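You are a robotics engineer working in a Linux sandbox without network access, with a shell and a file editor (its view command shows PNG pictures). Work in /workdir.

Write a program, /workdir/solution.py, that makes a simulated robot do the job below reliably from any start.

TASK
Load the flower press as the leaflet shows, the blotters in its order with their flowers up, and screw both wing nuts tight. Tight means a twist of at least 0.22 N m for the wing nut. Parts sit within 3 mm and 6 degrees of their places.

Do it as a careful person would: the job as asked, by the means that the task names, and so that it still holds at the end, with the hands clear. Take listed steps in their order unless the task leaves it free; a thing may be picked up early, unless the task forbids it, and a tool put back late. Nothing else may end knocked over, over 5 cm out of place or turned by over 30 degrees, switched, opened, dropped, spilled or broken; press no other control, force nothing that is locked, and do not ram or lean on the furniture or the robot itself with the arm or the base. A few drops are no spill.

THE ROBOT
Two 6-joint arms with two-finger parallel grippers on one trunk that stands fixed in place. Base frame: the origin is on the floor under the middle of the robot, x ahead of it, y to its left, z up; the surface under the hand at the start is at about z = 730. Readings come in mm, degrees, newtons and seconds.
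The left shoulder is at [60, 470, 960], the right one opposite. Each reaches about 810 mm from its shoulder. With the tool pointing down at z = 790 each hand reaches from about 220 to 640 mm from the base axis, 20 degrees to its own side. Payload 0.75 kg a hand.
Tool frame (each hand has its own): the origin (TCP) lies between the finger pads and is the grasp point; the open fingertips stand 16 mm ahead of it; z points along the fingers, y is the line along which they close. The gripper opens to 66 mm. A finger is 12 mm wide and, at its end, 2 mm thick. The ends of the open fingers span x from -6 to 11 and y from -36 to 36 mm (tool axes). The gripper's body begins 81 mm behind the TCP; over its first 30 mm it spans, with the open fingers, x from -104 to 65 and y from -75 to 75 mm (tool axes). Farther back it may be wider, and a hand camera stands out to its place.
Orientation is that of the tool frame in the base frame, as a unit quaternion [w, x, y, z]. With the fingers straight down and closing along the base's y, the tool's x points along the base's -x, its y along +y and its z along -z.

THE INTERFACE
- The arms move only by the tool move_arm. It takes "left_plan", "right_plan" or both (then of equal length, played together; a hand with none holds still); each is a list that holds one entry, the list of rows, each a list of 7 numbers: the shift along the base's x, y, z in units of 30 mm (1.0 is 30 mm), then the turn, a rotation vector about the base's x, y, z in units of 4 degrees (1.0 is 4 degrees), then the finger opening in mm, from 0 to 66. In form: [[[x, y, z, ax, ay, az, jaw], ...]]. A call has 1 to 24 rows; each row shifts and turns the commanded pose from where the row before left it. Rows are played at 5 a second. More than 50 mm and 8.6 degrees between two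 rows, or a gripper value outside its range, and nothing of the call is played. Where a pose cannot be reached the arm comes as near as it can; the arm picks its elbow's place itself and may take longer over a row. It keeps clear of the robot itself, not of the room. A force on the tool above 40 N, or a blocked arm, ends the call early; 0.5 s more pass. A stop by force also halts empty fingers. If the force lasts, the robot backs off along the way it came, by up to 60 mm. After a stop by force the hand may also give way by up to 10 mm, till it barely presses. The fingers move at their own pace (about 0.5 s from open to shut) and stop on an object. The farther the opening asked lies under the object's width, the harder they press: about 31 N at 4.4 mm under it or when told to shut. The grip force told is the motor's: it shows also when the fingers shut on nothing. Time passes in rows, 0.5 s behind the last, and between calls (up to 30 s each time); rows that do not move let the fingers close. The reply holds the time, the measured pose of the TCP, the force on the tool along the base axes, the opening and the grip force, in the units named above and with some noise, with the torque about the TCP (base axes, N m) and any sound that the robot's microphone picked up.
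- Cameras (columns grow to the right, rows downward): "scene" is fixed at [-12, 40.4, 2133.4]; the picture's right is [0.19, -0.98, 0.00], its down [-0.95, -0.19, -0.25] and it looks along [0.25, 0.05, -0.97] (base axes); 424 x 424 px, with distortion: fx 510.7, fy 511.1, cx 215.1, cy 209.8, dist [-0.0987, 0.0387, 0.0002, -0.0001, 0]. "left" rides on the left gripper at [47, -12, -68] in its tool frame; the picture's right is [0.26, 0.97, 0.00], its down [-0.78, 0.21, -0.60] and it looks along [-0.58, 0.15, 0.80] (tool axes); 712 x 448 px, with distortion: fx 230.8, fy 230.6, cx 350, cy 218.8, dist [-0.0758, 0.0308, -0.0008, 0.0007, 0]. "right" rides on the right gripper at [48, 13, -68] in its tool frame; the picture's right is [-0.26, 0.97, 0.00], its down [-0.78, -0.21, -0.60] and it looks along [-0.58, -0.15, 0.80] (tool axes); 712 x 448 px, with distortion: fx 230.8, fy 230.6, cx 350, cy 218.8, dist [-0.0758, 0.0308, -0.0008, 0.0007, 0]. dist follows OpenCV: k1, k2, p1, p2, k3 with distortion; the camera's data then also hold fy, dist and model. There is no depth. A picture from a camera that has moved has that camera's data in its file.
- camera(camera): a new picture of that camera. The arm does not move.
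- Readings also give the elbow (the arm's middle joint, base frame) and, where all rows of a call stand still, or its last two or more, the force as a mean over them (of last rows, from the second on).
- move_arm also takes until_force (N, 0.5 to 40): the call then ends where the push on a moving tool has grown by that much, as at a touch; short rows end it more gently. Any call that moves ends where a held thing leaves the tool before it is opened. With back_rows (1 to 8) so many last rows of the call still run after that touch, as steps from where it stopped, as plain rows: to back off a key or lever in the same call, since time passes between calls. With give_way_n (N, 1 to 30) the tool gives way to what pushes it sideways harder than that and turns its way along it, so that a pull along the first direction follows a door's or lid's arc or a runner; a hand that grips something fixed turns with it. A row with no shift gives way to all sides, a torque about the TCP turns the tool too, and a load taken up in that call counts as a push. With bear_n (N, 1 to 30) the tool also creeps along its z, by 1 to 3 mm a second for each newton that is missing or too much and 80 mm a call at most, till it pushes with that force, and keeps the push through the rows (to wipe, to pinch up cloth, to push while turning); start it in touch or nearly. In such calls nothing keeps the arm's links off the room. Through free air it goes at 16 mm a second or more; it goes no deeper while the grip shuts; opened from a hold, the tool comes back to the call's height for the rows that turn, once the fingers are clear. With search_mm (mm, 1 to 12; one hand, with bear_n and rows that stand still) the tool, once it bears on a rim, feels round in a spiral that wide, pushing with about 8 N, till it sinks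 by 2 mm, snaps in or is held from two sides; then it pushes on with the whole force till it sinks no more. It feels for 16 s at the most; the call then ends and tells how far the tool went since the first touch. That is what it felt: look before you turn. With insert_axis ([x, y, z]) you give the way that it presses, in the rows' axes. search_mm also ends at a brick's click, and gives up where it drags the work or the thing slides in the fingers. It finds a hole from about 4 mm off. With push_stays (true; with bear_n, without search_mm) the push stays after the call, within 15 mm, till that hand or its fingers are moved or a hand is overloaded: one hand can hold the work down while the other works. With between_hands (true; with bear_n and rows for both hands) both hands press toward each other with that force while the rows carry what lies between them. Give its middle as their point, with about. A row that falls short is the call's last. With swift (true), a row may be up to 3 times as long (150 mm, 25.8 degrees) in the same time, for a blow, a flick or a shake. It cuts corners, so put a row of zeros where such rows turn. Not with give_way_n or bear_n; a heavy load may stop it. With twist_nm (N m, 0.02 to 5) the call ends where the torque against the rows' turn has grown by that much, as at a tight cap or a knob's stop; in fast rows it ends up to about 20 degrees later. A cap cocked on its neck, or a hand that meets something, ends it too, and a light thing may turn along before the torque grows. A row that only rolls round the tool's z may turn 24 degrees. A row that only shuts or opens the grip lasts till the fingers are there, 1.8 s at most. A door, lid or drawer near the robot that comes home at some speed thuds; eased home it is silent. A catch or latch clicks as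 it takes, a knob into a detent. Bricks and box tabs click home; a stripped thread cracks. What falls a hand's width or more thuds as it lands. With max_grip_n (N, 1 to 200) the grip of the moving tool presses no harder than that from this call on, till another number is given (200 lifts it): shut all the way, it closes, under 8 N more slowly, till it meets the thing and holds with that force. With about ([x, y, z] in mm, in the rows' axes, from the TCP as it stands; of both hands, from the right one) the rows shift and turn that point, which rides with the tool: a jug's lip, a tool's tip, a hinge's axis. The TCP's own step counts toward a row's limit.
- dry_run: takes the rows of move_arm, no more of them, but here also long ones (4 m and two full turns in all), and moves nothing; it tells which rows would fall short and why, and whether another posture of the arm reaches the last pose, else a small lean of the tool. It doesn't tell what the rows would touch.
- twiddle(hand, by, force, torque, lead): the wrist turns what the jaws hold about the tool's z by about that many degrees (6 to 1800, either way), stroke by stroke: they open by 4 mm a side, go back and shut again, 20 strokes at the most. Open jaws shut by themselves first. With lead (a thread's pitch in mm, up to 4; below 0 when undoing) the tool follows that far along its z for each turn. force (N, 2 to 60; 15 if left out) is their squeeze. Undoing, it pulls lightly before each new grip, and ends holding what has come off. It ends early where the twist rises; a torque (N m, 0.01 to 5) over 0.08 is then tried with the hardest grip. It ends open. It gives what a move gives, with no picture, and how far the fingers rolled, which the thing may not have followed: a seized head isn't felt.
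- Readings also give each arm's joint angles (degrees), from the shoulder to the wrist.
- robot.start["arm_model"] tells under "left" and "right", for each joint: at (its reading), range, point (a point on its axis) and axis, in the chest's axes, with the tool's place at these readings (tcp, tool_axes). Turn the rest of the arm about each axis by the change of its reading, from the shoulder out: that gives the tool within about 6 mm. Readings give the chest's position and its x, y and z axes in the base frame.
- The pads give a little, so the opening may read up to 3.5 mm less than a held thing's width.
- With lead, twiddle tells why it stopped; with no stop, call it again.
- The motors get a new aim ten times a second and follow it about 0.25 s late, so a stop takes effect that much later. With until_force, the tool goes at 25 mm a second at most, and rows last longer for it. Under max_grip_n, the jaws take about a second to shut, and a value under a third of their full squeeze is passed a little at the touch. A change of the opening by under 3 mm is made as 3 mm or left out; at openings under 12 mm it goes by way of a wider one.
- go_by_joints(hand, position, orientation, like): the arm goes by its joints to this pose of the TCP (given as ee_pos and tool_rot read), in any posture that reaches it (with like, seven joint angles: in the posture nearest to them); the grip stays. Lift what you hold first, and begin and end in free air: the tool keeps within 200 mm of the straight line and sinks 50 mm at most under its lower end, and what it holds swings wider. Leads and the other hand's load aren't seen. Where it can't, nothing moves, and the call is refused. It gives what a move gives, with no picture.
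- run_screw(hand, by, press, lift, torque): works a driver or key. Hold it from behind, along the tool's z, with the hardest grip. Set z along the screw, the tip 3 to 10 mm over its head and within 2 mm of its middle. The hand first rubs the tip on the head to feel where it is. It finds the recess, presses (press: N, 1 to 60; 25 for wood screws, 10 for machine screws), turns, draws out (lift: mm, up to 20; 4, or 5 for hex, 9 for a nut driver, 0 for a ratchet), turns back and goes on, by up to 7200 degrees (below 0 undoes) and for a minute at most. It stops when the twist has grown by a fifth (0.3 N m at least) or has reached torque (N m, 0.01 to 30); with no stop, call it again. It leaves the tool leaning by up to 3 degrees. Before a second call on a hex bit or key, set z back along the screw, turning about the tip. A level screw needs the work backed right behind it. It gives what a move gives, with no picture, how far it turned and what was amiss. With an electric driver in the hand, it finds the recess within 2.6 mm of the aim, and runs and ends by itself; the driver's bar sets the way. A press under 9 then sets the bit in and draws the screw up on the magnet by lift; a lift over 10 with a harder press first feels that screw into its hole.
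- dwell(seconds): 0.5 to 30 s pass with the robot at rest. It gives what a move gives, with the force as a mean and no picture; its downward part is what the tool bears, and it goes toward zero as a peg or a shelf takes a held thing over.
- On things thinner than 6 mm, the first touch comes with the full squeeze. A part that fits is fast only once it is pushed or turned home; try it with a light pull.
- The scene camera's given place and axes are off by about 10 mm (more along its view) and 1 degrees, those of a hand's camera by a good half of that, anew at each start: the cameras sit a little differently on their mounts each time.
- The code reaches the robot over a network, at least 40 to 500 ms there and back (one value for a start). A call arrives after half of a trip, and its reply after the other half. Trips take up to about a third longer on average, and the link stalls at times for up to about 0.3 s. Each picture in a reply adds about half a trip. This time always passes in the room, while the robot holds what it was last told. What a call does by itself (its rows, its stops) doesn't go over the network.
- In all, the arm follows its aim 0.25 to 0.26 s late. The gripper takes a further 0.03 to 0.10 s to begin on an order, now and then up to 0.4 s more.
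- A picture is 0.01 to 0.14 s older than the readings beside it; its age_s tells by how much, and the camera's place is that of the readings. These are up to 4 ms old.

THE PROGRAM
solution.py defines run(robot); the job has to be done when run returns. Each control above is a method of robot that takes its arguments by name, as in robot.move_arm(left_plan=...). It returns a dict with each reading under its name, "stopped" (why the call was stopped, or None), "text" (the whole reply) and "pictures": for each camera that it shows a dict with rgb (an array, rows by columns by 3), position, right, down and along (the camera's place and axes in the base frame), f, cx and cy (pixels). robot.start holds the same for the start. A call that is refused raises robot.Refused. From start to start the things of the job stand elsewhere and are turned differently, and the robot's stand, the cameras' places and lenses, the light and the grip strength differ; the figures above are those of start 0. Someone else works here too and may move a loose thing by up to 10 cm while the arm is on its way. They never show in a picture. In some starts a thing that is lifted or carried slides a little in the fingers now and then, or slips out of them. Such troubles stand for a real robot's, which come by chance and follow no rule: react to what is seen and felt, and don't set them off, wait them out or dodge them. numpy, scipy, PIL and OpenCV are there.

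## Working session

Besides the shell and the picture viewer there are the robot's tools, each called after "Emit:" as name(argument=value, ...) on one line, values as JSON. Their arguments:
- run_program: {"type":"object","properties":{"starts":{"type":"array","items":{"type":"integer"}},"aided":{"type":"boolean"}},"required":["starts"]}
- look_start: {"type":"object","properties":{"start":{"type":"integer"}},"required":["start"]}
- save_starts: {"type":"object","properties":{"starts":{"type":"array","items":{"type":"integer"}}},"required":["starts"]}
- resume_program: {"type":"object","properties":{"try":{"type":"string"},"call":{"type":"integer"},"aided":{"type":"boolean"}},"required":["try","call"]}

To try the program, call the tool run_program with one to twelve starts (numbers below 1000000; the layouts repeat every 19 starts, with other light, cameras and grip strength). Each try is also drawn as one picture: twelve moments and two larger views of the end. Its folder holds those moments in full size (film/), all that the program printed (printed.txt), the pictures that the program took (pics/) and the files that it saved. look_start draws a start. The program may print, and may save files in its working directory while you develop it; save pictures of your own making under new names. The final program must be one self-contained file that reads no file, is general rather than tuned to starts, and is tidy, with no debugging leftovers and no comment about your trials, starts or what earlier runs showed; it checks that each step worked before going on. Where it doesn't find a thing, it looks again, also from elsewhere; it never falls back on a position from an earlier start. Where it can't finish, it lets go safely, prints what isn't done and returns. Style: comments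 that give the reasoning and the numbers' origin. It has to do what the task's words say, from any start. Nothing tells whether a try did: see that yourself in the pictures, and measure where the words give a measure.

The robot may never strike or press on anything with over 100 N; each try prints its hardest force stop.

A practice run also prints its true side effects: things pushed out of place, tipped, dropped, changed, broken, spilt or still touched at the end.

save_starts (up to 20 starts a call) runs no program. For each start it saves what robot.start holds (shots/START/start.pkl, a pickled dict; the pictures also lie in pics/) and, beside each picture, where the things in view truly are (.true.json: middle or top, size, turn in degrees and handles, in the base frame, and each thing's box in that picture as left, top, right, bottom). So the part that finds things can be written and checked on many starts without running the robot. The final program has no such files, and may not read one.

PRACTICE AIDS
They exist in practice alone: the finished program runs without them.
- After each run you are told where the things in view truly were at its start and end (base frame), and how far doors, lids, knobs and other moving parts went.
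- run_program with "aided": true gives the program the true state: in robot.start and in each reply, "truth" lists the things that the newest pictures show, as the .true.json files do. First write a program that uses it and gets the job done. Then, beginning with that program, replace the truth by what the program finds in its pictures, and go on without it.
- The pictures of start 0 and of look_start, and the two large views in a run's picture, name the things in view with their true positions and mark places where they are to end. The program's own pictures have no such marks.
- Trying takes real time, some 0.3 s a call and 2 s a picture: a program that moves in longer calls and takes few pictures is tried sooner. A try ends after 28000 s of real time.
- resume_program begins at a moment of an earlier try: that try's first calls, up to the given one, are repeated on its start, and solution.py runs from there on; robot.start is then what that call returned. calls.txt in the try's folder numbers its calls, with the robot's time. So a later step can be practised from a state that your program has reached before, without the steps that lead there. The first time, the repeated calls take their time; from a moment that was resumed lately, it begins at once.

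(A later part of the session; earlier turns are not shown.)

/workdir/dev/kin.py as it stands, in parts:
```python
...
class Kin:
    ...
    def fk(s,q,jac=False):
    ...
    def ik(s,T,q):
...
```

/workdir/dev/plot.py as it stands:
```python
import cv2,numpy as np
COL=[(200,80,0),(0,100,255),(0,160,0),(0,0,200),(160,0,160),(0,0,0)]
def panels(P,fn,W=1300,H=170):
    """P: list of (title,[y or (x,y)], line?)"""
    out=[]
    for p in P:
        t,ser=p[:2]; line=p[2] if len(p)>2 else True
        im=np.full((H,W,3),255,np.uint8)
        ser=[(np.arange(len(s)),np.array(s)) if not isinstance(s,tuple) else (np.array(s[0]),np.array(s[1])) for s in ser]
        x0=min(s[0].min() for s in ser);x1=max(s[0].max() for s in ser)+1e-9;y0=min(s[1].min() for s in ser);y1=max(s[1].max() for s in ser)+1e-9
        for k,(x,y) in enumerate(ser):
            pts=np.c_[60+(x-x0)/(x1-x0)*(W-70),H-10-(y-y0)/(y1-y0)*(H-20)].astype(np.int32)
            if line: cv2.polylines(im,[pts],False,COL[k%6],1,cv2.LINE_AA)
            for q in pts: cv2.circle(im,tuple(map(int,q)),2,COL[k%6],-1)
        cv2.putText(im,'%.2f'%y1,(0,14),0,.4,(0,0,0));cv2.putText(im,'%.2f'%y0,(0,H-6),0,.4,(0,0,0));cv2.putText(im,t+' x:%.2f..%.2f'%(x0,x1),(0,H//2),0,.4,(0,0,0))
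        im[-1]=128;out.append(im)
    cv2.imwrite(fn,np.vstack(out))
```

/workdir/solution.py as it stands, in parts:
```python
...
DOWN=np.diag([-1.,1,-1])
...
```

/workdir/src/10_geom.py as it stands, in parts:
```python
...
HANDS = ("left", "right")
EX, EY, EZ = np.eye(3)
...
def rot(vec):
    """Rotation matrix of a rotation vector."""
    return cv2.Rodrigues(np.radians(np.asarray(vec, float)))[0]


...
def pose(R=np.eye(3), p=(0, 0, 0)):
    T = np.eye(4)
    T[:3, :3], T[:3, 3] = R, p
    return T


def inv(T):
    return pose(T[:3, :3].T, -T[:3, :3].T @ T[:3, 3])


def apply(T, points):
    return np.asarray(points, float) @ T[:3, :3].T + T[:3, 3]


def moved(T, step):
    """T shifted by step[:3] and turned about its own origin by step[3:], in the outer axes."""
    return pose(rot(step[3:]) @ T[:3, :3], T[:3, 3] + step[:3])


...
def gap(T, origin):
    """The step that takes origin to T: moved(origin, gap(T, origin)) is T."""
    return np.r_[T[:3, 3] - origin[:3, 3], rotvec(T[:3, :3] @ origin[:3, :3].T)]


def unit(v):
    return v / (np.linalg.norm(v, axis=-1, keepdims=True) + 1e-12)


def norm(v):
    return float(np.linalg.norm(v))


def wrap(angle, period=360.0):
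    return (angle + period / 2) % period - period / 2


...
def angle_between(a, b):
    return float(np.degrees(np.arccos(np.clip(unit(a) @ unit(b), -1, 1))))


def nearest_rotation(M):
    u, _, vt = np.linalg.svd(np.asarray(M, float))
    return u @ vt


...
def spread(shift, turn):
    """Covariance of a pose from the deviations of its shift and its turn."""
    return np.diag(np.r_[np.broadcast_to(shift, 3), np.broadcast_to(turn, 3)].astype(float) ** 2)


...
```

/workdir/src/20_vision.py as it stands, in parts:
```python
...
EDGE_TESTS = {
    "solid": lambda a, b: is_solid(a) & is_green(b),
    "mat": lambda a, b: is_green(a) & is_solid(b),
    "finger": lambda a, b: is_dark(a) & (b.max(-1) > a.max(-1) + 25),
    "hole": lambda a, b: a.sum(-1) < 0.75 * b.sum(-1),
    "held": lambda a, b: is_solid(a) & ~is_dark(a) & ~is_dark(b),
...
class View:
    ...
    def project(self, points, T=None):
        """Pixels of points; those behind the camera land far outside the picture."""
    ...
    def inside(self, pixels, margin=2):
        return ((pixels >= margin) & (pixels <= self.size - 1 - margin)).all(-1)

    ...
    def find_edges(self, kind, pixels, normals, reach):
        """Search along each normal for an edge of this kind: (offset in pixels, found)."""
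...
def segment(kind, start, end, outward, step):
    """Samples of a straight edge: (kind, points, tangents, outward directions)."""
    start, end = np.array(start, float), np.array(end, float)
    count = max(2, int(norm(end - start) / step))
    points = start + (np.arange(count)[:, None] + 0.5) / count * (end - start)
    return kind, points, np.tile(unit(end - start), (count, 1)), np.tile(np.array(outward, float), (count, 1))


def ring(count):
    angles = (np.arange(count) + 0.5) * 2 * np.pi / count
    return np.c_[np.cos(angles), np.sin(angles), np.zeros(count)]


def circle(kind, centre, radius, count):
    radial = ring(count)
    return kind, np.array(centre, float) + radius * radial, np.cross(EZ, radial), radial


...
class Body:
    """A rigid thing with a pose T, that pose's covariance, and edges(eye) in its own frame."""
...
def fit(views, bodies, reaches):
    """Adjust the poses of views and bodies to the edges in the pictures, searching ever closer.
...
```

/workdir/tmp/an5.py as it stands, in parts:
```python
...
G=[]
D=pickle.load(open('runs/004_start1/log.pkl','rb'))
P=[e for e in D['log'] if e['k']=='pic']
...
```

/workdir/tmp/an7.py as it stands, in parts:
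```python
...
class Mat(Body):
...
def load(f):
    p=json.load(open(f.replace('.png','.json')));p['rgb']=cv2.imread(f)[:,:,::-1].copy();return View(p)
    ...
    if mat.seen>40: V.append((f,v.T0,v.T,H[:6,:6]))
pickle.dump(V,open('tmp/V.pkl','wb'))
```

```bash
cd /workdir; cat > tmp/an8.py <<'EOF'
exec(open('tmp/an7.py').read().split('V=[];')[0])
sys.path.insert(0,'dev')
from kin import Kin,J,qR
from scipy.optimize import least_squares
V=pickle.load(open('tmp/V.pkl','rb'))
mat=Mat(pose(p=[380,30,739]),spread(.001,.001))
views=[]
for f,T0,T,H in V:
    v=load(f);v.T=T;v.T0=T0;v.cov=spread(10,3);v.H=fit([v],[mat],(3,2,2))[:6,:6];v.f=f;v.n=mat.seen;views.append(v)
pickle.dump([(v.f,v.T0,v.T,v.H) for v in views],open('tmp/V2.pkl','wb'))
S=pickle.load(open('runs/004_start1/log.pkl','rb'))['start'];K=Kin(S,'left')
X=pose(rot([-31.2,-24.0,72.4]),[47.4,-12.9,-68.1])
O=[(K.ik(v.T0@inv(X),[45,35,80,0,60,-40]),v) for v in views if 'left' in v.f and v.n>90]
def model(x,q): return pose(rot(x[9:12]),x[6:9])@K.fk(q+x[:6])@moved(X,x[12:18])
def res(x):
    R=[]
    for q,v in O:
        C=np.linalg.inv(v.H)+spread(.2,.06)
        R.append(np.linalg.solve(np.linalg.cholesky(C),gap(v.T,model(x,q))))
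    return np.r_[np.concatenate(R),x/np.r_[[3]*6,[5]*3,[.5]*3,[5]*3,[.7]*3]]
s=least_squares(res,np.zeros(18),loss='soft_l1');print(s.x.reshape(-1,6),s.cost)
for q,v in O:
    print(v.f[-12:],q.round(),gap(v.T@inv(X),model(s.x,q)@inv(X)),'q',K.ik(inv(pose(rot(s.x[9:12]),s.x[6:9]))@v.T@inv(moved(X,s.x[12:18])),q)-q-s.x[:6])
# base dims
good=[v for v in views if v.n>120]
class Par(Body):
    def __init__(s,fn,g): Body.__init__(s,np.eye(4),None);s.fn=fn;s.g=np.array(g,float)
    def edges(s,eye): return s.fn(s.g,eye)
def pfit(fn,g,Ls=(5,3,2),maxd=260):
    b=Par(fn,g)
    for L in Ls:
        M=[]
        for v in good:
            for k,(kind,P,Tn,N) in enumerate(fn(b.g,v.T[:3,3])):
                uv=v.project(P);n=unit(v.project(P+.1*Tn)-uv)[:,::-1]*[1,-1];n*=np.sign(((v.project(P+.1*N)-uv)*n).sum(1))[:,None]
                d,ok=v.find_edges(kind,uv,n,L);ok&=v.inside(uv,3)&(np.linalg.norm(P-v.T[:3,3],axis=1)<maxd)
                M.append((v,k,uv+n*d[:,None],n,ok))
        def r(g):
            E={id(v):fn(g,v.T[:3,3]) for v in good}
            return np.concatenate([((v.project(E[id(v)][k][1])-t)*n).sum(1)[ok] for v,k,t,n,ok in M])
        s=least_squares(r,b.g,loss='cauchy',f_scale=.5);b.g=s.x
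    print(b.g,len(s.fun),np.median(abs(s.fun)))
def boxfn(n0,n1):
    def fn(g,eye):
        c=np.array([g[0],g[1],0]);half=g[2:4]/2;E=[]
        for axis in(0,1):
            for side in(-1,1):
                o=side*np.eye(3)[axis];al=np.eye(3)[1-axis]
                m=c+o*half[axis]+EZ*(g[4] if (eye-c)[axis]*side>(n0,n1)[axis]/2 else g[5])
                k,P,T,N=segment('solid',-al*((n0,n1)[1-axis]/2-4),al*((n0,n1)[1-axis]/2-4),o,5);E.append((k,P+m,T,N))
        return E
    return fn
pfit(boxfn(80,210),[400,30,80,210,739,755])
pfit(boxfn(52,180),[338.5,310,52,180,749,752.5])
pfit(boxfn(52,180),[338.5,-250,52,180,749,752.5])
pfit(boxfn(52,180),[421.5,310,52,180,749,753])
pfit(boxfn(52,180),[421.5,-250,52,180,749,761])
def holes(g,eye): return [circle('hole',[g[0],g[1]+s*g[2],g[3]],g[4],16) for s in(-1,1)]
pfit(holes,[338.5,310,76,752.5,4]);pfit(holes,[338.5,-250,76,752.5,4]);pfit(holes,[421.5,310,76,753,4]);pfit(holes,[421.5,-250,76,761,4])
EDGE_TESTS['steel']=lambda a,b:(np.ptp(a,axis=-1)/(a.max(-1)+5)<np.ptp(b,axis=-1)/(b.max(-1)+5)-.12)
def bolts(g,eye):
    E=[]
    for s in(-1,1):
        c=np.array([g[0],g[1]+s*g[2],0]);w=unit(np.cross(EZ,eye-c))
        for t in(-1,1):
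            k,P,T,N=segment('steel',[0,0,760],[0,0,800],w*t,2);E.append((k,P+c+w*t*g[3],T,N))
    return E
pfit(bolts,[400,30,76,3])
def washer(g,eye): return [circle('solid',g[:3],g[3],24)]
pfit(washer,[275,145,749,11]);pfit(washer,[275,-85,749,11])
EOF
python3 tmp/an8.py
```

```text
[[-1.27 -0.36 -0.25  5.06 -0.   -1.12]
 [-3.57 -0.52  1.11 -0.27  0.33  0.31]
 [ 7.16 -0.65 -0.08  0.04  0.15  0.05]] 23.61577059471728
004_left.png [ 49.  39.  66.   1.  76. -40.] [-0.1  -0.15 -0.03  0.02  0.02  0.02] q [ 0.02  0.03 -0.04  0.    0.04  0.04]
014_left.png [ 48.  41.  63.   1.  78. -42.] [-0.03  0.26  0.04 -0.06  0.01  0.03] q [-0.04 -0.08  0.14  0.05 -0.09 -0.03]
035_left.png [ 50.  39.  68.   1.  75. -40.] [ 0.21  0.24  0.16 -0.05  0.    0.01] q [-0.05 -0.04  0.05  0.03 -0.03 -0.05]
056_left.png [ 49.  39.  69.   1.  75. -42.] [ 0.07 -0.08  0.09 -0.02  0.01  0.02] q [-0.01  0.01 -0.04  0.02  0.02  0.01]
077_left.png [ 50.  41.  62.   1.  78. -40.] [ 0.05 -0.    0.21  0.02 -0.01  0.05] q [ 0.   -0.   -0.04 -0.02  0.04  0.07]
098_left.png [ 49.  40.  65.   1.  78. -41.] [ 0.06  0.01 -0.17 -0.01  0.04  0.03] q [-0.02  0.03 -0.02  0.04  0.01  0.  ]
118_left.png [ 49.  40.  66.   1.  75. -41.] [ 0.03 -0.04 -0.03 -0.01 -0.01  0.03] q [-0.   -0.    0.01  0.   -0.02  0.03]
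147_left.png [ 49.  40.  65.   1.  77. -41.] [-0.11  0.02 -0.25 -0.02  0.    0.03] q [ 0.   -0.02  0.08  0.02 -0.08  0.02]
149_left.png [ 46.  37.  78.   1.  67. -44.] [ 0.03  0.01  0.02  0.02  0.03 -0.01] q [-0.01  0.03 -0.05  0.    0.06 -0.01]
152_left.png [ 45.  34.  83.  19.  52. -55.] [-0.22  0.01 -0.05 -0.01 -0.09  0.07] q [ 0.04 -0.08  0.15 -0.04 -0.17  0.07]
154_left.png [ 45.  34.  84.  31.  45. -65.] [-0.11 -0.06  0.06 -0.01 -0.02 -0.01] q [ 0.02 -0.02  0.03 -0.   -0.03 -0.01]
156_left.png [49. 32. 82. -0. 66. 49.] [-0.48 -0.14 -0.22 -0.04 -0.05 -0.07] q [ 0.06 -0.06  0.15 -0.   -0.15 -0.03]
159_left.png [57. 33. 81. -0. 66. 57.] [ 0.01  0.2  -0.05 -0.03  0.01 -0.01] q [-0.03 -0.03  0.07  0.03 -0.05 -0.05]
161_left.png [ 45.  44.  66.   1.  70. -15.] [-0.1  -0.   -0.07  0.03  0.03 -0.01] q [ 0.01  0.02 -0.03 -0.01  0.05  0.01]
163_left.png [ 41.  50.  62.  14.  60. -55.] [-0.23  0.05  0.06  0.02  0.03  0.04] q [ 0.01 -0.03  0.05 -0.01  0.    0.06]
165_left.png [ 41.  48.  59.  13.  67. -54.] [-0.   -0.    0.47  0.13 -0.03  0.13] q [ 0.05 -0.03 -0.07 -0.17  0.08  0.26]
168_left.png [ 21.  17. 108.   1.  57. -70.] [ 0.08 -0.08 -0.04  0.02  0.07 -0.  ] q [ 0.01  0.06 -0.09 -0.    0.1   0.01]
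170_left.png [ 26.  13. 128.   1.  42. -65.] [-0.06 -0.18  0.03  0.07  0.01 -0.04] q [ 0.07  0.01 -0.03 -0.09  0.04  0.11]
177_left.png [ 52.  13. 121.   1.  47. -39.] [ 0.18 -0.2   0.14  0.04 -0.   -0.01] q [ 0.02  0.03 -0.09 -0.05  0.08  0.05]
180_left.png [ 66.  30.  98.   1.  52. -25.] [ 0.23  0.08 -0.3  -0.08 -0.03  0.02] q [-0.04 -0.01  0.09  0.02 -0.16 -0.05]
182_left.png [ 66.  30.  98.   1.  52. -20.] [ 0.22 -0.01 -0.33 -0.09 -0.04 -0.03] q [-0.03 -0.    0.08  0.02 -0.17 -0.09]
184_left.png [  66.   32.   95.   -0.   54. -130.] [ 0.29  0.09  0.   -0.02  0.08 -0.04] q [-0.07  0.02 -0.03  0.09  0.04 -0.16]
186_left.png [ 55.  23. 110.   1.  49. -92.] [-0.17  0.14 -0.41 -0.24  0.1  -0.03] q [-0.11 -0.04  0.18  0.32 -0.24 -0.37]
189_left.png [ 31.  12.  93.   1.  76. -24.] [-0.15 -0.25  0.03  0.03 -0.02 -0.03] q [ 0.06  0.   -0.01 -0.03  0.01  0.03]
191_left.png [ 32.  12.  93.   1.  77. -24.] [-0.33 -0.34  0.02  0.04 -0.07 -0.  ] q [ 0.1  -0.05  0.06 -0.07 -0.06  0.11]
193_left.png [ 32.  12.  93.   1.  77. -24.] [ 0.2  -0.1   0.15  0.03  0.03 -0.  ] q [ 0.    0.06 -0.11 -0.01  0.09  0.01]
195_left.png [ 32.  12.  93.   1.  76. -24.] [ 0.07  0.08  0.13  0.02  0.02 -0.02] q [-0.01  0.01 -0.04 -0.01  0.06 -0.02]
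197_left.png [ 32.  12.  93.   1.  76. -24.] [ 0.21  0.06  0.12  0.03  0.05 -0.04] q [-0.02  0.06 -0.11 -0.    0.11 -0.05]
200_left.png [ 32.  12.  93.   1.  77. -24.] [ 0.07 -0.12  0.17  0.03 -0.02 -0.01] q [ 0.02  0.01 -0.06 -0.03  0.04  0.03]
[399.91  30.17  79.55 209.44 742.94 755.4 ] 1625 0.16455082546906794
[338.58 309.7   52.22 180.22 751.02 751.63] 203 0.09652433542081729
[ 338.62 -249.92   51.74  179.97  749.31  751.93] 368 0.11208557051611728
[421.6  309.82  52.14 180.05 749.52 752.98] 178 0.13743191284197126
[ 421.74 -249.94   51.69  179.81  749.09  760.82] 198 0.09436839452426231
[338.4  309.88  75.95 752.     3.81] 64 0.16915866478581804
[ 338.49 -249.92   76.08  751.79    4.01] 158 0.13828723370985313
[421.51 309.94  75.93 753.05   3.86] 87 0.22208509891305203
[ 421.67 -249.89   75.98  760.77    4.18] 92 0.07288668290899532
[400.55  30.04  75.98   2.68] 1242 0.4333662304379187
[275.17 144.72 749.66  10.73] 104 0.28400741080723
[275.29 -84.83 749.78  10.63] 84 0.2413980223720025
```

```bash
cd /workdir
cat > src/30_chain.py <<'EOF'
# ---------------------------------------------------------------- one arm's geometry

def turn_between(axis, u, v):
    """The turn about axis that takes u towards v."""
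    return float(np.degrees(np.arctan2(axis @ np.cross(u, v), u @ v - (axis @ u) * (axis @ v))))


class Chain:
    """Kinematics from arm_model: base turn, shoulder, elbow and a wrist whose three axes meet."""

    def __init__(self, start, hand):
        model = start["arm_model"][hand]
        self.used = [k for k, axis in enumerate(model["axis"]) if norm(axis) > 0.5]
        chest = pose(nearest_rotation(np.transpose(start["chest axes"])), start["chest position"])
        self.home = np.array(model["at"], float)[self.used]
        self.limits = np.array(model["range"], float)[self.used]
        self.points = apply(chest, np.array(model["point"])[self.used])
        self.axes = unit(np.array(model["axis"])[self.used] @ chest[:3, :3].T)
        self.tool = chest @ pose(nearest_rotation(np.transpose(model["tool_axes"])), model["tcp"])
        self.shoulder, elbow, wrist = self.points[[1, 2, 4]]
        self.upper, self.fore = elbow - self.shoulder, wrist - elbow
        self.wrist_in_tool = apply(inv(self.tool), wrist)

    def forward(self, q):
        """The tool's pose, and its step for a degree of each joint."""
        T, axes, points = np.eye(4), [], []
        for axis, point, angle in zip(self.axes, self.points, q - self.home):
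            axes.append(T[:3, :3] @ axis)
            points.append(apply(T, point))
            R = rot(axis * angle)
            T = T @ pose(R, point - R @ point)
        T = T @ self.tool
        return T, np.vstack([np.radians(np.cross(axes, T[:3, 3] - np.array(points))).T, np.transpose(axes)])

    def stretch(self, T):
        """How far the wrist is from the shoulder."""
        return norm(apply(T, self.wrist_in_tool) - self.shoulder)

    def inverse(self, T):
        """Joint angles for a pose, elbow up and wrist bent down; beyond reach the arm is straight."""
        a, wrist = self.axes, apply(T, self.wrist_in_tool) - self.shoulder
        upper, fore = norm(self.upper), norm(self.fore)
        bend = np.degrees(np.arccos(np.clip((wrist @ wrist - upper ** 2 - fore ** 2) / (2 * upper * fore), -1, 1)))
        bend_now = turn_between(a[2], self.upper, self.fore)
        d2 = np.sign(bend_now) * bend - bend_now
        d0 = turn_between(a[0], self.upper + self.fore, wrist)
        d1 = turn_between(a[1], self.upper + rot(a[2] * d2) @ self.fore, rot(-a[0] * d0) @ wrist)
        rest = (rot(a[0] * d0) @ rot(a[1] * d1) @ rot(a[2] * d2)).T @ T[:3, :3] @ self.tool[:3, :3].T
        pitch_now = turn_between(a[4], a[3], a[5])
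        d4 = np.sign(pitch_now) * angle_between(a[3], rest @ a[5]) - pitch_now
        d3 = turn_between(a[3], rot(a[4] * d4) @ a[5], rest @ a[5])
        d5 = turn_between(a[5], a[4], (rot(a[3] * d3) @ rot(a[4] * d4)).T @ rest @ a[4])
        q = wrap(self.home + [d0, d1, d2, d3, d4, d5])
        if bend > 5:  # the model's figures are rounded, so its axes meet only to 0.1 mm
            reached, jacobian = self.forward(q)
            q = q + np.linalg.solve(jacobian.T @ jacobian + 1e-3 * np.eye(6), jacobian.T @ gap(T, reached))
        return q


EOF
cat > dev/exp2.py <<'EOF'
import pickle
def run(robot):
    S=robot.start; LOG=[]
    rng=np.random.default_rng(1)
    for h in HANDS:
        sg=1 if h=='left' else -1
        C=Chain(S,h); Tc=pose(DOWN,S[h+'_ee_pos']); qc=C.inverse(Tc)
        def go(q,n,tag,still=0):
            nonlocal Tc,qc
            rows=[]
            for k in range(1,n+1):
                T=C.forward(qc+(q-qc)*k/n)[0]; g=gap(T,Tc); Tc=T
                rows.append([*(g[:3]/30),*(g[3:]/4),66])
            rows+=[[0]*6+[66]]*still
            r=robot.move_arm(**{h+'_plan':[rows]}); qc=q
            LOG.append((h,tag,q.copy(),{k:v for k,v in r.items() if k!='pictures'}))
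            if 'reach' in r['text'] or r['stopped']: print(r['text'])
        def dwell(t):
            r=robot.dwell(seconds=t);LOG.append((h,'dwell',qc.copy(),{k:v for k,v in r.items() if k!='pictures'}))
        for p,tilt in (([450,sg*80,860],10),([300,sg*280,860],0)):
            q0=C.inverse(pose(rot([-sg*tilt,0,0])@rot([0,0,-90*sg])@DOWN,p))
            go(q0,20,'big');dwell(.5);dwell(.5);dwell(3)
            for k in range(22):
                d=rng.choice([-1,1],6)*rng.uniform(.2,1,6)*[1.2,2.2,1.8,1.5,1.5,1.5]
                d-=.25*(qc-q0)
                go(qc+d,1 if k%2 else 3,'step')
                if k%5==0: dwell(.5)
        r=robot.dry_run(**{h+'_plan':[[[-4,0,-3,0,0,0,66],[0,0,-1,0,0,0,66],[30,0,0,0,0,0,66]]]});print(r)
        r=robot.dry_run(**{h+'_plan':[[[1,0,0,0,0,0,66]]]});print(r)
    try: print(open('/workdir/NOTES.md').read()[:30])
    except Exception as e: print(e)
    pickle.dump(dict(start=S,log=LOG),open('log.pkl','wb'))
EOF
cat src/10* src/30* dev/exp2.py > solution.py; python3 - <<'EOF'
exec(open('/workdir/solution.py').read())
S=pickle.load(open('/workdir/shots/0/start.pkl','rb'))
for h in HANDS:
    C=Chain(S,h)
    for k in range(5):
        q=np.random.uniform([-20,0,30,-80,15,-170],[80,60,140,80,110,170]);print(abs(C.inverse(C.forward(q)[0])-q).max())
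EOF
```

```text
0.00020302039699515717
3.980853009011298e-06
1.2709939831268002e-05
1.7736478184815496e-05
4.139805925262863e-05
3.425137364843067e-06
3.0133676077959137e-05
1.357908712407152e-05
0.0004996036670945614
3.285635158079003e-05
```

Emit:
run_program(starts=[2,11])

```text
start 2: the program ran to its end; ended at 153 s after 128 calls; force stops 0; side effects: none; picture: runs/005_start2/film.png
truly, at the start (base frame, mm): corrugated card middle [306.0, 310.0, 751.0], turned -90.0 degrees; white blotter middle [389.0, -250.0, 751.0], turned -90.0 degrees; corrugated card middle [472.0, 310.0, 751.0], turned -90.0 degrees; pink blotter middle [555.0, -250.0, 751.0], turned -90.0 degrees; corrugated card middle [306.0, -250.0, 751.0], turned -90.0 degrees; blue blotter middle [389.0, 310.0, 751.0], turned -90.0 degrees; corrugated card middle [555.0, 310.0, 751.0], turned -90.0 degrees; press top board middle [472.0, -250.0, 755.0], turned -90.0 degrees; washer middle [325.0, 145.0, 748.0], turned -90.0 degrees; washer middle [325.0, -85.0, 748.0], turned -90.0 degrees; wing nut middle [567.0, 18.0, 746.0], turned 57.0 degrees; wing nut middle [578.0, -62.0, 746.0], turned -165.0 degrees; press base middle [450.0, 30.0, 774.0], turned -90.0 degrees; green craft board middle [430.0, 30.0, 739.0], turned -90.0 degrees
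truly, at the end (base frame, mm): corrugated card middle [305.0, 310.0, 751.0], turned -90.0 degrees; white blotter middle [388.0, -250.0, 751.0], turned -90.0 degrees; corrugated card middle [471.0, 310.0, 751.0], turned -90.0 degrees; pink blotter middle [554.0, -250.0, 751.0], turned -90.0 degrees; corrugated card middle [305.0, -250.0, 751.0], turned -90.0 degrees; blue blotter middle [388.0, 310.0, 751.0], turned -90.0 degrees; corrugated card middle [554.0, 310.0, 751.0], turned -90.0 degrees; press top board middle [471.0, -250.0, 755.0], turned -90.0 degrees; washer middle [325.0, 145.0, 748.0], turned -90.0 degrees; washer middle [325.0, -85.0, 748.0], turned -90.0 degrees; wing nut middle [566.0, 17.0, 746.0], turned 57.0 degrees; wing nut middle [580.0, -61.0, 746.0], turned -165.0 degrees; press base middle [445.0, 35.0, 774.0], turned -86.0 degrees; green craft board middle [430.0, 30.0, 739.0], turned -90.0 degrees
{'stopped': None, 'text': "left hand would fall short: row 1, 2, 3 (row 1: the arm would meet the robot's body; short by 85.0 mm and 0.0 degrees; no clear posture reaches the last pose from here)", 'left hand would fall short': "row 1, 2, 3 (row 1: the arm would meet the robot's body; short by 85.0 mm and 0.0 degrees; no clear posture reaches the last pose from here)", 'pictures': {}}
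{'stopped': None, 'text': 'every row is in reach', 'every row is in reach': '', 'pictures': {}}
{'stopped': None, 'text': "right hand would fall short: row 1, 2, 3 (row 1: the arm would meet the robot's body; short by 59.0 mm and 0.0 degrees; no clear posture reaches the last pose from here)", 'right hand would fall short': "row 1, 2, 3 (row 1: the arm would meet the robot's body; short by 59.0 mm and 0.0 degrees; no clear posture reaches the last pose from here)", 'pictures': {}}
{'stopped': None, 'text': 'every row is in reach', 'every row is in reach': '', 'pictures': {}}
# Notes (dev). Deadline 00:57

start 11: the program ran to its end; ended at 170 s after 128 calls; force stops 0; side effects: none; picture: runs/005_start11/film.png
truly, at the start (base frame, mm): corrugated card middle [355.0, 360.0, 751.0], turned -90.0 degrees; white blotter middle [439.0, -200.0, 751.0], turned -90.0 degrees; corrugated card middle [521.0, 360.0, 751.0], turned -90.0 degrees; pink blotter middle [605.0, -200.0, 751.0], turned -90.0 degrees; corrugated card middle [356.0, -200.0, 751.0], turned -90.0 degrees; blue blotter middle [438.0, 360.0, 751.0], turned -90.0 degrees; corrugated card middle [604.0, 360.0, 751.0], turned -90.0 degrees; press top board middle [522.0, -200.0, 755.0], turned -90.0 degrees; washer middle [375.0, 195.0, 748.0], turned -90.0 degrees; washer middle [375.0, -35.0, 748.0], turned -90.0 degrees; wing nut middle [621.0, 50.0, 746.0], turned 21.0 degrees; wing nut middle [584.0, 190.0, 746.0], turned -43.0 degrees; press base middle [500.0, 80.0, 774.0], turned -90.0 degrees; green craft board middle [480.0, 80.0, 739.0], turned -90.0 degrees; flower press leaflet middle [777.0, 111.0, 863.0], turned -94.0 degrees
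truly, at the end (base frame, mm): corrugated card middle [355.0, 360.0, 751.0], turned -90.0 degrees; white blotter middle [439.0, -200.0, 751.0], turned -90.0 degrees; corrugated card middle [521.0, 360.0, 751.0], turned -90.0 degrees; pink blotter middle [605.0, -200.0, 751.0], turned -90.0 degrees; corrugated card middle [356.0, -200.0, 751.0], turned -90.0 degrees; blue blotter middle [438.0, 360.0, 751.0], turned -90.0 degrees; corrugated card middle [604.0, 360.0, 751.0], turned -90.0 degrees; press top board middle [522.0, -200.0, 755.0], turned -90.0 degrees; washer middle [375.0, 195.0, 748.0], turned -90.0 degrees; washer middle [375.0, -35.0, 748.0], turned -90.0 degrees; wing nut middle [621.0, 50.0, 746.0], turned 21.0 degrees; wing nut middle [584.0, 190.0, 746.0], turned -43.0 degrees; green craft board middle [480.0, 80.0, 739.0], turned -90.0 degrees; press base middle [500.0, 80.0, 774.0], turned -90.0 degrees
{'stopped': None, 'text': "left hand would fall short: row 1, 2, 3 (row 1: the arm would meet the robot's body; short by 85.0 mm and 0.0 degrees; no clear posture reaches the last pose from here)", 'left hand would fall short': "row 1, 2, 3 (row 1: the arm would meet the robot's body; short by 85.0 mm and 0.0 degrees; no clear posture reaches the last pose from here)", 'pictures': {}}
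{'stopped': None, 'text': 'every row is in reach', 'every row is in reach': '', 'pictures': {}}
{'stopped': None, 'text': "right hand would fall short: row 1, 2, 3 (row 1: the arm would meet the robot's body; short by 58.0 mm and 0.0 degrees; no clear posture reaches the last pose from here)", 'right hand would fall short': "row 1, 2, 3 (row 1: the arm would meet the robot's body; short by 58.0 mm and 0.0 degrees; no clear posture reaches the last pose from here)", 'pictures': {}}
{'stopped': None, 'text': 'every row is in reach', 'every row is in reach': '', 'pictures': {}}
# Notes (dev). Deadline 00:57
```

```bash
cd /workdir; cat > tmp/an9.py <<'EOF'
import sys,pickle; sys.path.insert(0,'dev')
for f in ('src/10_geom.py','src/30_chain.py'): exec(open(f).read())
from plot import *
np.set_printoptions(suppress=True,linewidth=200,precision=2)
P=[[] for _ in range(6)];out={}
for st in(2,11):
    D=pickle.load(open(f'runs/005_start{st}/log.pkl','rb'));S=D['start']
    for h in HANDS:
        C=Chain(S,h);R=[]
        for hh,tag,qc,r in D['log']:
            if hh!=h: continue
            q=np.array(r[h+'_joint angles'])[C.used]
            T,Jm=C.forward(q); dp=np.array(r[h+'_ee_pos'])-T[:3,3]
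            R.append((tag,qc,q,dp,r[h+'_ee_pos'],r[h+'_contact_force'],r['time']))
        out[st,h]=R
        print(st,h,'fk resid',np.mean([x[3] for x in R],0),np.std([x[3] for x in R],0),'min z',min(x[4][2] for x in R))
        for k in (0,1,2,3): print('  ',R[k][0],R[k][2]-R[k][1],R[k][4],R[k][6])
        dw=np.array([np.array(R[k][4])-R[k-1][4] for k in range(4,len(R)) if R[k][0]=='dwell']);print('   dwell moves',np.linalg.norm(dw,axis=1))
        for j in range(6):
            P[j].append(([R[k][2][j]-R[k-1][2][j] for k in range(1,len(R)) if R[k][0]=='step'],[R[k][2][j]-R[k][1][j] for k in range(1,len(R)) if R[k][0]=='step']))
panels([('e%d vs dq'%j,P[j],False) for j in range(6)],'tmp/a.png',W=900)
EOF
python3 tmp/an9.py
```

```text
2 left fk resid [-0.14 -0.07  0.14] [0.27 0.23 0.31] min z 820.5
   big [ 0.05  0.05  0.36  0.26  1.12 -0.13] [444.5, 82.8, 857.1] 4.7
   dwell [ 0.05  0.35  0.16  0.26  1.02 -0.23] [445.4, 82.3, 856.4] 5.8
   dwell [ 0.05  0.35  0.06  0.26  1.02 -0.23] [445.6, 82.2, 856.4] 6.9
   dwell [ 0.05  0.35 -0.04  0.26  1.02 -0.23] [446.2, 81.8, 856.5] 10.5
   dwell moves [0.68 0.93 0.51 0.95 0.33 0.51 0.37 0.24 0.52 0.17 1.57 1.21 1.12]
2 right fk resid [-0.06  0.06  0.04] [0.27 0.19 0.25] min z 832.8
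   big [-0.15  0.04 -0.84  0.05  1.73 -0.03] [449.3, -82.0, 863.2] 81.4
   dwell [-0.15  0.04 -0.64  0.05  1.53 -0.03] [449.1, -81.9, 862.2] 82.5
   dwell [-0.15  0.04 -0.64  0.15  1.53 -0.03] [449.0, -82.0, 861.9] 83.6
   dwell [-0.15  0.14 -0.54  0.15  1.43 -0.03] [448.8, -82.3, 861.2] 87.2
   dwell moves [0.37 1.14 0.92 0.75 0.24 0.54 0.14 0.41 0.3  1.36 0.79 0.28 0.44]
11 left fk resid [ 0.16 -0.3  -0.11] [0.25 0.22 0.27] min z 819.0
   big [-0.16  0.46 -0.63  0.15  1.4   0.18] [449.3, 82.1, 858.3] 4.8
   dwell [-0.16  0.56 -0.83  0.15  1.4   0.18] [449.6, 81.7, 858.2] 6.0
   dwell [-0.16  0.66 -0.83  0.15  1.4   0.18] [449.7, 81.6, 858.3] 7.2
   dwell [-0.16  0.66 -0.93  0.15  1.4   0.18] [449.4, 81.3, 858.1] 10.9
   dwell moves [0.42 0.58 1.05 1.16 0.14 0.37 0.14 0.22 0.77 0.17 0.3  0.64 0.41]
11 right fk resid [-0.04 -0.29 -0.11] [0.27 0.26 0.3 ] min z 834.6
   big [ 0.08  0.06 -1.23  0.14  1.89 -0.  ] [448.8, -79.8, 865.7] 89.8
   dwell [ 0.08  0.06 -1.23  0.14  1.89 -0.  ] [448.7, -79.9, 865.3] 91.0
   dwell [-0.02  0.06 -1.13  0.14  1.89 -0.1 ] [448.6, -80.0, 865.0] 92.2
   dwell [-0.02  0.16 -1.03  0.14  1.79 -0.2 ] [448.4, -80.3, 863.9] 96.1
   dwell moves [0.71 0.85 0.37 0.62 0.24 0.68 0.14 0.37 0.47 0.37 0.78 0.55 0.49]
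```

View /workdir/tmp/a.png

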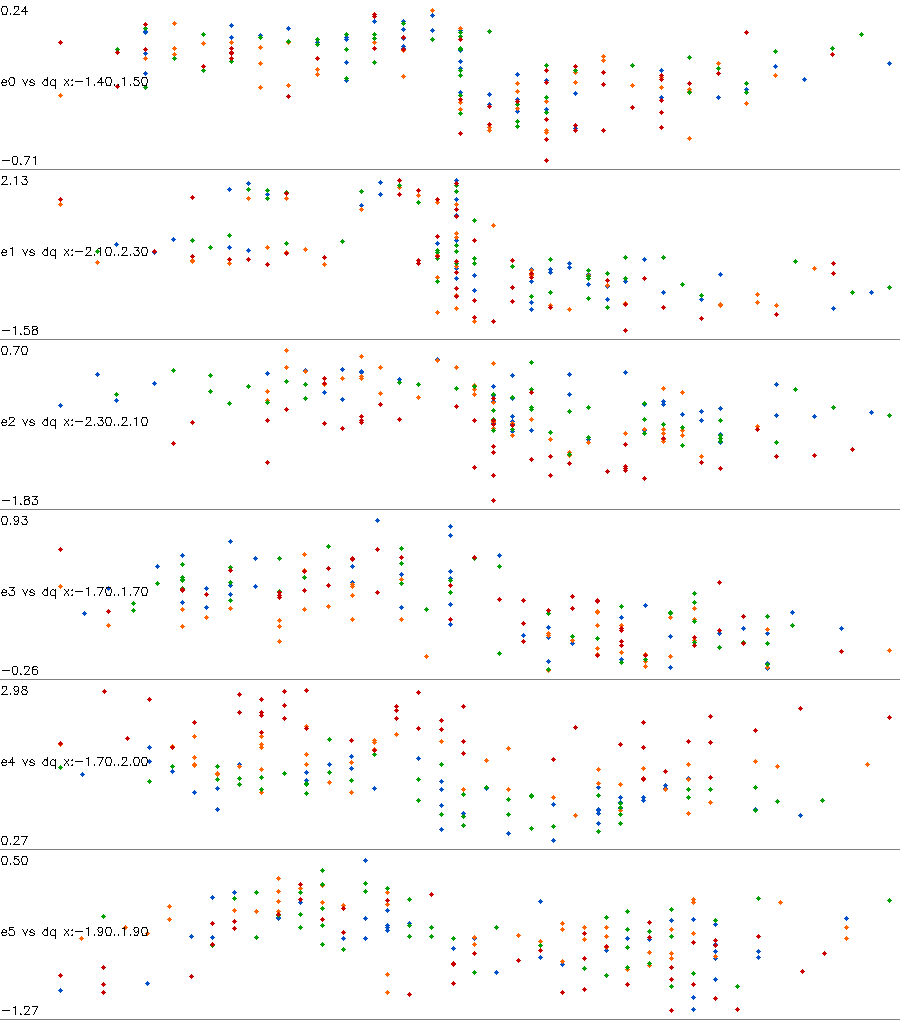

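View /workdir/runs/005_start2/film.png

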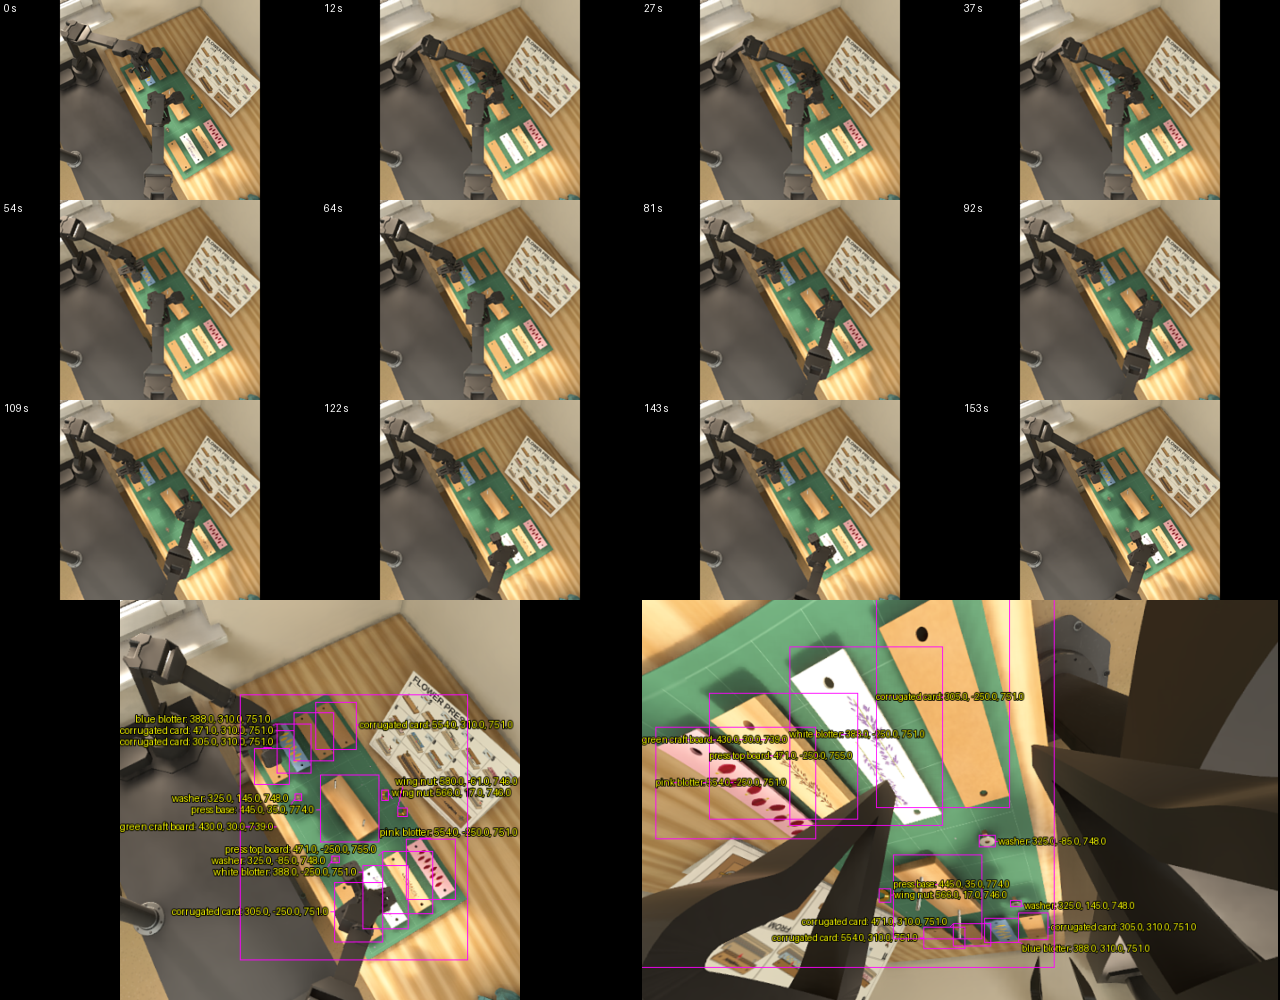

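```bash
cd /workdir; cat >> tmp/an9.py <<'EOF'
for key in((11,'left'),):
    R=out[key]
    panels([('q%d'%j,[[x[1][j] for x in R[34:]],[x[2][j] for x in R[34:]]]) for j in range(6)],'tmp/a.png',W=900)
    for k in range(33,len(R)): print(R[k][0],'dqc',R[k][1]-R[k-1][1],'dq',R[k][2]-R[k-1][2],'e',R[k][2]-R[k][1],'%.1f'%(R[k][6]-R[k-1][6]))
EOF
python3 tmp/an9.py | tail -31
```

```text
   dwell [-0.02  0.16 -1.03  0.14  1.79 -0.2 ] [448.4, -80.3, 863.9] 96.1
   dwell moves [0.71 0.85 0.37 0.62 0.24 0.68 0.14 0.37 0.47 0.37 0.78 0.55 0.49]
dwell dqc [0. 0. 0. 0. 0. 0.] dq [0. 0. 0. 0. 0. 0.] e [ 0.1   0.53 -0.68  0.45  1.62 -0.26] 1.2
dwell dqc [0. 0. 0. 0. 0. 0.] dq [-0.1 -0.1  0.1  0.   0.   0. ] e [-0.    0.43 -0.58  0.45  1.62 -0.26] 3.7
step dqc [ 0.61 -1.83 -1.23 -1.33 -1.18  1.02] dq [ 0.3 -1.9 -0.5 -1.2 -1.2  0.5] e [-0.32  0.36  0.15  0.58  1.6  -0.78] 1.3
dwell dqc [0. 0. 0. 0. 0. 0.] dq [ 0.   0.  -0.1 -0.1  0.   0. ] e [-0.32  0.36  0.05  0.48  1.6  -0.78] 1.3
step dqc [-0.47 -1.68 -0.83  1.56  1.23 -1.29] dq [-0.1 -1.4 -1.   1.   0.7 -0.8] e [ 0.05  0.64 -0.12 -0.08  1.07 -0.29] 0.9
step dqc [ 0.75  0.16  2.25 -0.54 -0.93  0.54] dq [ 0.2 -0.1  1.5  0.1 -0.5  0. ] e [-0.5   0.38 -0.86  0.56  1.49 -0.83] 1.3
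step dqc [ 0.06  1.59  0.59 -0.87 -0.62 -1.52] dq [ 0.2  0.9  0.4 -0.8 -0.3 -1.2] e [-0.36 -0.31 -1.05  0.63  1.81 -0.52] 1.0
step dqc [-1.29  2.53 -0.59  0.74 -0.36  0.72] dq [-1.   2.3  0.   0.3 -0.7  0.7] e [-0.07 -0.54 -0.47  0.19  1.47 -0.54] 1.3
step dqc [ 0.6   0.42 -1.47 -0.97  1.49 -0.21] dq [ 0.2  0.7 -1.2 -0.8  1.2 -0.1] e [-0.47 -0.26 -0.19  0.36  1.18 -0.43] 1.1
dwell dqc [0. 0. 0. 0. 0. 0.] dq [ 0.   0.   0.   0.   0.  -0.2] e [-0.47 -0.26 -0.19  0.36  1.18 -0.63] 1.2
step dqc [-0.68 -0.77  0.8   0.91 -0.71 -0.67] dq [-0.3  0.   0.3  0.9 -0.6 -0.6] e [-0.09  0.51 -0.69  0.35  1.29 -0.56] 1.4
step dqc [ 1.14  0.44 -0.37 -1.33  1.47 -0.35] dq [ 1.   0.   0.  -1.2  1.4 -0.2] e [-0.23  0.07 -0.32  0.48  1.22 -0.4 ] 0.9
step dqc [ 0.9  -1.39 -0.26 -0.95 -1.15 -0.  ] dq [ 1.1 -0.9  0.  -1.  -1.   0.1] e [-0.03  0.56 -0.05  0.43  1.36 -0.3 ] 1.3
step dqc [-1.25 -1.39  0.69 -0.57  1.43 -0.96] dq [-1.1 -1.2  0.1 -0.3  0.8 -0.8] e [ 0.13  0.75 -0.64  0.7   0.73 -0.14] 0.9
step dqc [-0.36  1.04  1.86  1.91  1.27 -0.04] dq [-0.4 -0.1  2.1  1.3  1.5 -0.3] e [ 0.08 -0.38 -0.4   0.09  0.97 -0.4 ] 1.4
dwell dqc [0. 0. 0. 0. 0. 0.] dq [0. 0. 0. 0. 0. 0.] e [ 0.08 -0.38 -0.4   0.09  0.97 -0.4 ] 1.2
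step dqc [ 0.5   1.63 -1.52 -0.54  0.32 -0.3 ] dq [ 0.   1.3 -1.   0.   0.4 -0.2] e [-0.42 -0.71  0.12  0.63  1.04 -0.3 ] 1.0
step dqc [-0.42  0.93 -1.14 -0.55  0.03  1.54] dq [ 0.1  1.2 -1.1 -0.7  0.2  1. ] e [ 0.1  -0.45  0.16  0.48  1.21 -0.85] 1.3
step dqc [ 0.28  0.11 -0.35  1.1  -2.06  0.68] dq [ 0.   0.  -0.4  0.9 -1.7  0.8] e [-0.18 -0.56  0.12  0.28  1.57 -0.73] 0.9
step dqc [-0.38 -1.01 -0.08 -0.27 -1.05  1.47] dq [-0.4 -0.1 -0.1 -0.1 -1.3  1.2] e [-0.2   0.35  0.09  0.45  1.32 -1.  ] 1.4
step dqc [-0.96 -0.86 -1.1  -0.87 -0.31  0.89] dq [-0.9 -0.6 -1.4 -0.6  0.   0.9] e [-0.14  0.61 -0.2   0.72  1.63 -0.99] 0.9
dwell dqc [0. 0. 0. 0. 0. 0.] dq [ 0.  -0.1  0.   0.   0.   0. ] e [-0.14  0.51 -0.2   0.72  1.63 -0.99] 1.2
step dqc [-0.5  -1.26  1.83  0.09 -0.95 -1.02] dq [-0.3 -1.3  1.2  0.  -0.5 -0.3] e [ 0.06  0.47 -0.84  0.63  2.09 -0.28] 1.3
step dqc [ 0.77  1.63 -0.67  1.67  1.42 -0.47] dq [ 0.6  0.4  0.2  1.2  0.4 -0.7] e [-0.11 -0.76  0.03  0.16  1.07 -0.5 ] 1.1
step dqc [ 1.19  1.99  1.72 -0.29 -0.67  0.82] dq [ 1.3  2.1  1.2 -0.1 -0.4  1.1] e [-0.01 -0.65 -0.49  0.35  1.34 -0.22] 1.4
step dqc [-0.56  0.49  1.11 -0.54 -0.12  1.24] dq [-0.5  0.5  1.  -0.3 -0.1  0.6] e [ 0.05 -0.64 -0.6   0.59  1.36 -0.86] 0.9
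step dqc [-1.13  1.18  1.46  0.95  1.23 -1.29] dq [-1.2  0.8  1.8  0.6  0.8 -0.7] e [-0.01 -1.02 -0.27  0.24  0.92 -0.28] 1.4
dwell dqc [0. 0. 0. 0. 0. 0.] dq [0.  0.1 0.  0.  0.  0. ] e [-0.01 -0.92 -0.27  0.24  0.92 -0.28] 1.2
step dqc [-0.4   0.58  0.24 -1.31  0.84 -0.86] dq [-0.3  0.7  0.2 -1.   1.1 -1. ] e [ 0.09 -0.8  -0.31  0.55  1.18 -0.41] 0.9
```

```bash
cd /workdir; cat > tmp/an10.py <<'EOF'
exec(open('tmp/an7.py').read().split('V=[];')[0])
V=pickle.load(open('tmp/V2.pkl','rb'))
def crop(v,P,w=22,N=330,marks=None):
    # virtual pinhole looking at P, world up
    c=v.T[:3,3];z=unit(P-c);x=unit(np.cross(z,EZ));y=np.cross(z,x)
    g=(np.arange(N)+.5)/N*2*w-w
    W=P+x*g[None,:,None]+y*g[:,None,None]
    im=cv2.remap(v.rgb[:,:,::-1].copy(),v.project(W).astype(np.float32),None,cv2.INTER_CUBIC)
    if marks is not None:
        for m in marks:
            d=m-c;d=d/(d@z)*norm(P-c);cv2.circle(im,(int((d@x+w)/2/w*N),int((d@y+w)/2/w*N)),1,(0,0,255),-1)
    return im
views={}
for f,T0,T,H in V:
    v=load(f);v.T=T;views[f[-13:].lstrip('/')]=v
ims=[]
for n,y in(('010_right.png',106),('010_right.png',-46),('014_right.png',-46),('149_left.png',106),('161_left.png',106)):
    ims.append(crop(views[n],np.array([400,y,802.]),12,300,np.r_[ring(16)*3+[400,y,809]]))
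for n,p in(('016_right.png',(360,-75,747)),('020_right.png',(360,-75,747)),('149_left.png',(440,135,747)),('180_left.png',(360,135,747)),('014_right.png',(360,-75,747))):
    ims.append(crop(views[n],np.array(p,float),18,300,np.array([[p[0],p[1],z] for z in(739,743,755)])))
for n,p in(('180_left.png',(275,145,750)),('014_right.png',(275,-85,750))):
    ims.append(crop(views[n],np.array(p,float),18,300,np.r_[ring(24)*11+p,ring(12)*3.3+p]))
for n,p in(('154_left.png',(472,39,746)),('163_left.png',(472,39,746)),('180_left.png',(229,60,746))):
    ims.append(crop(views[n],np.array(p,float),24,300))
cv2.imwrite('tmp/b.png',np.vstack([np.hstack(ims[r*5:r*5+5]) for r in range(3)]))
EOF
python3 tmp/an10.py
```

```text
(no output)
```

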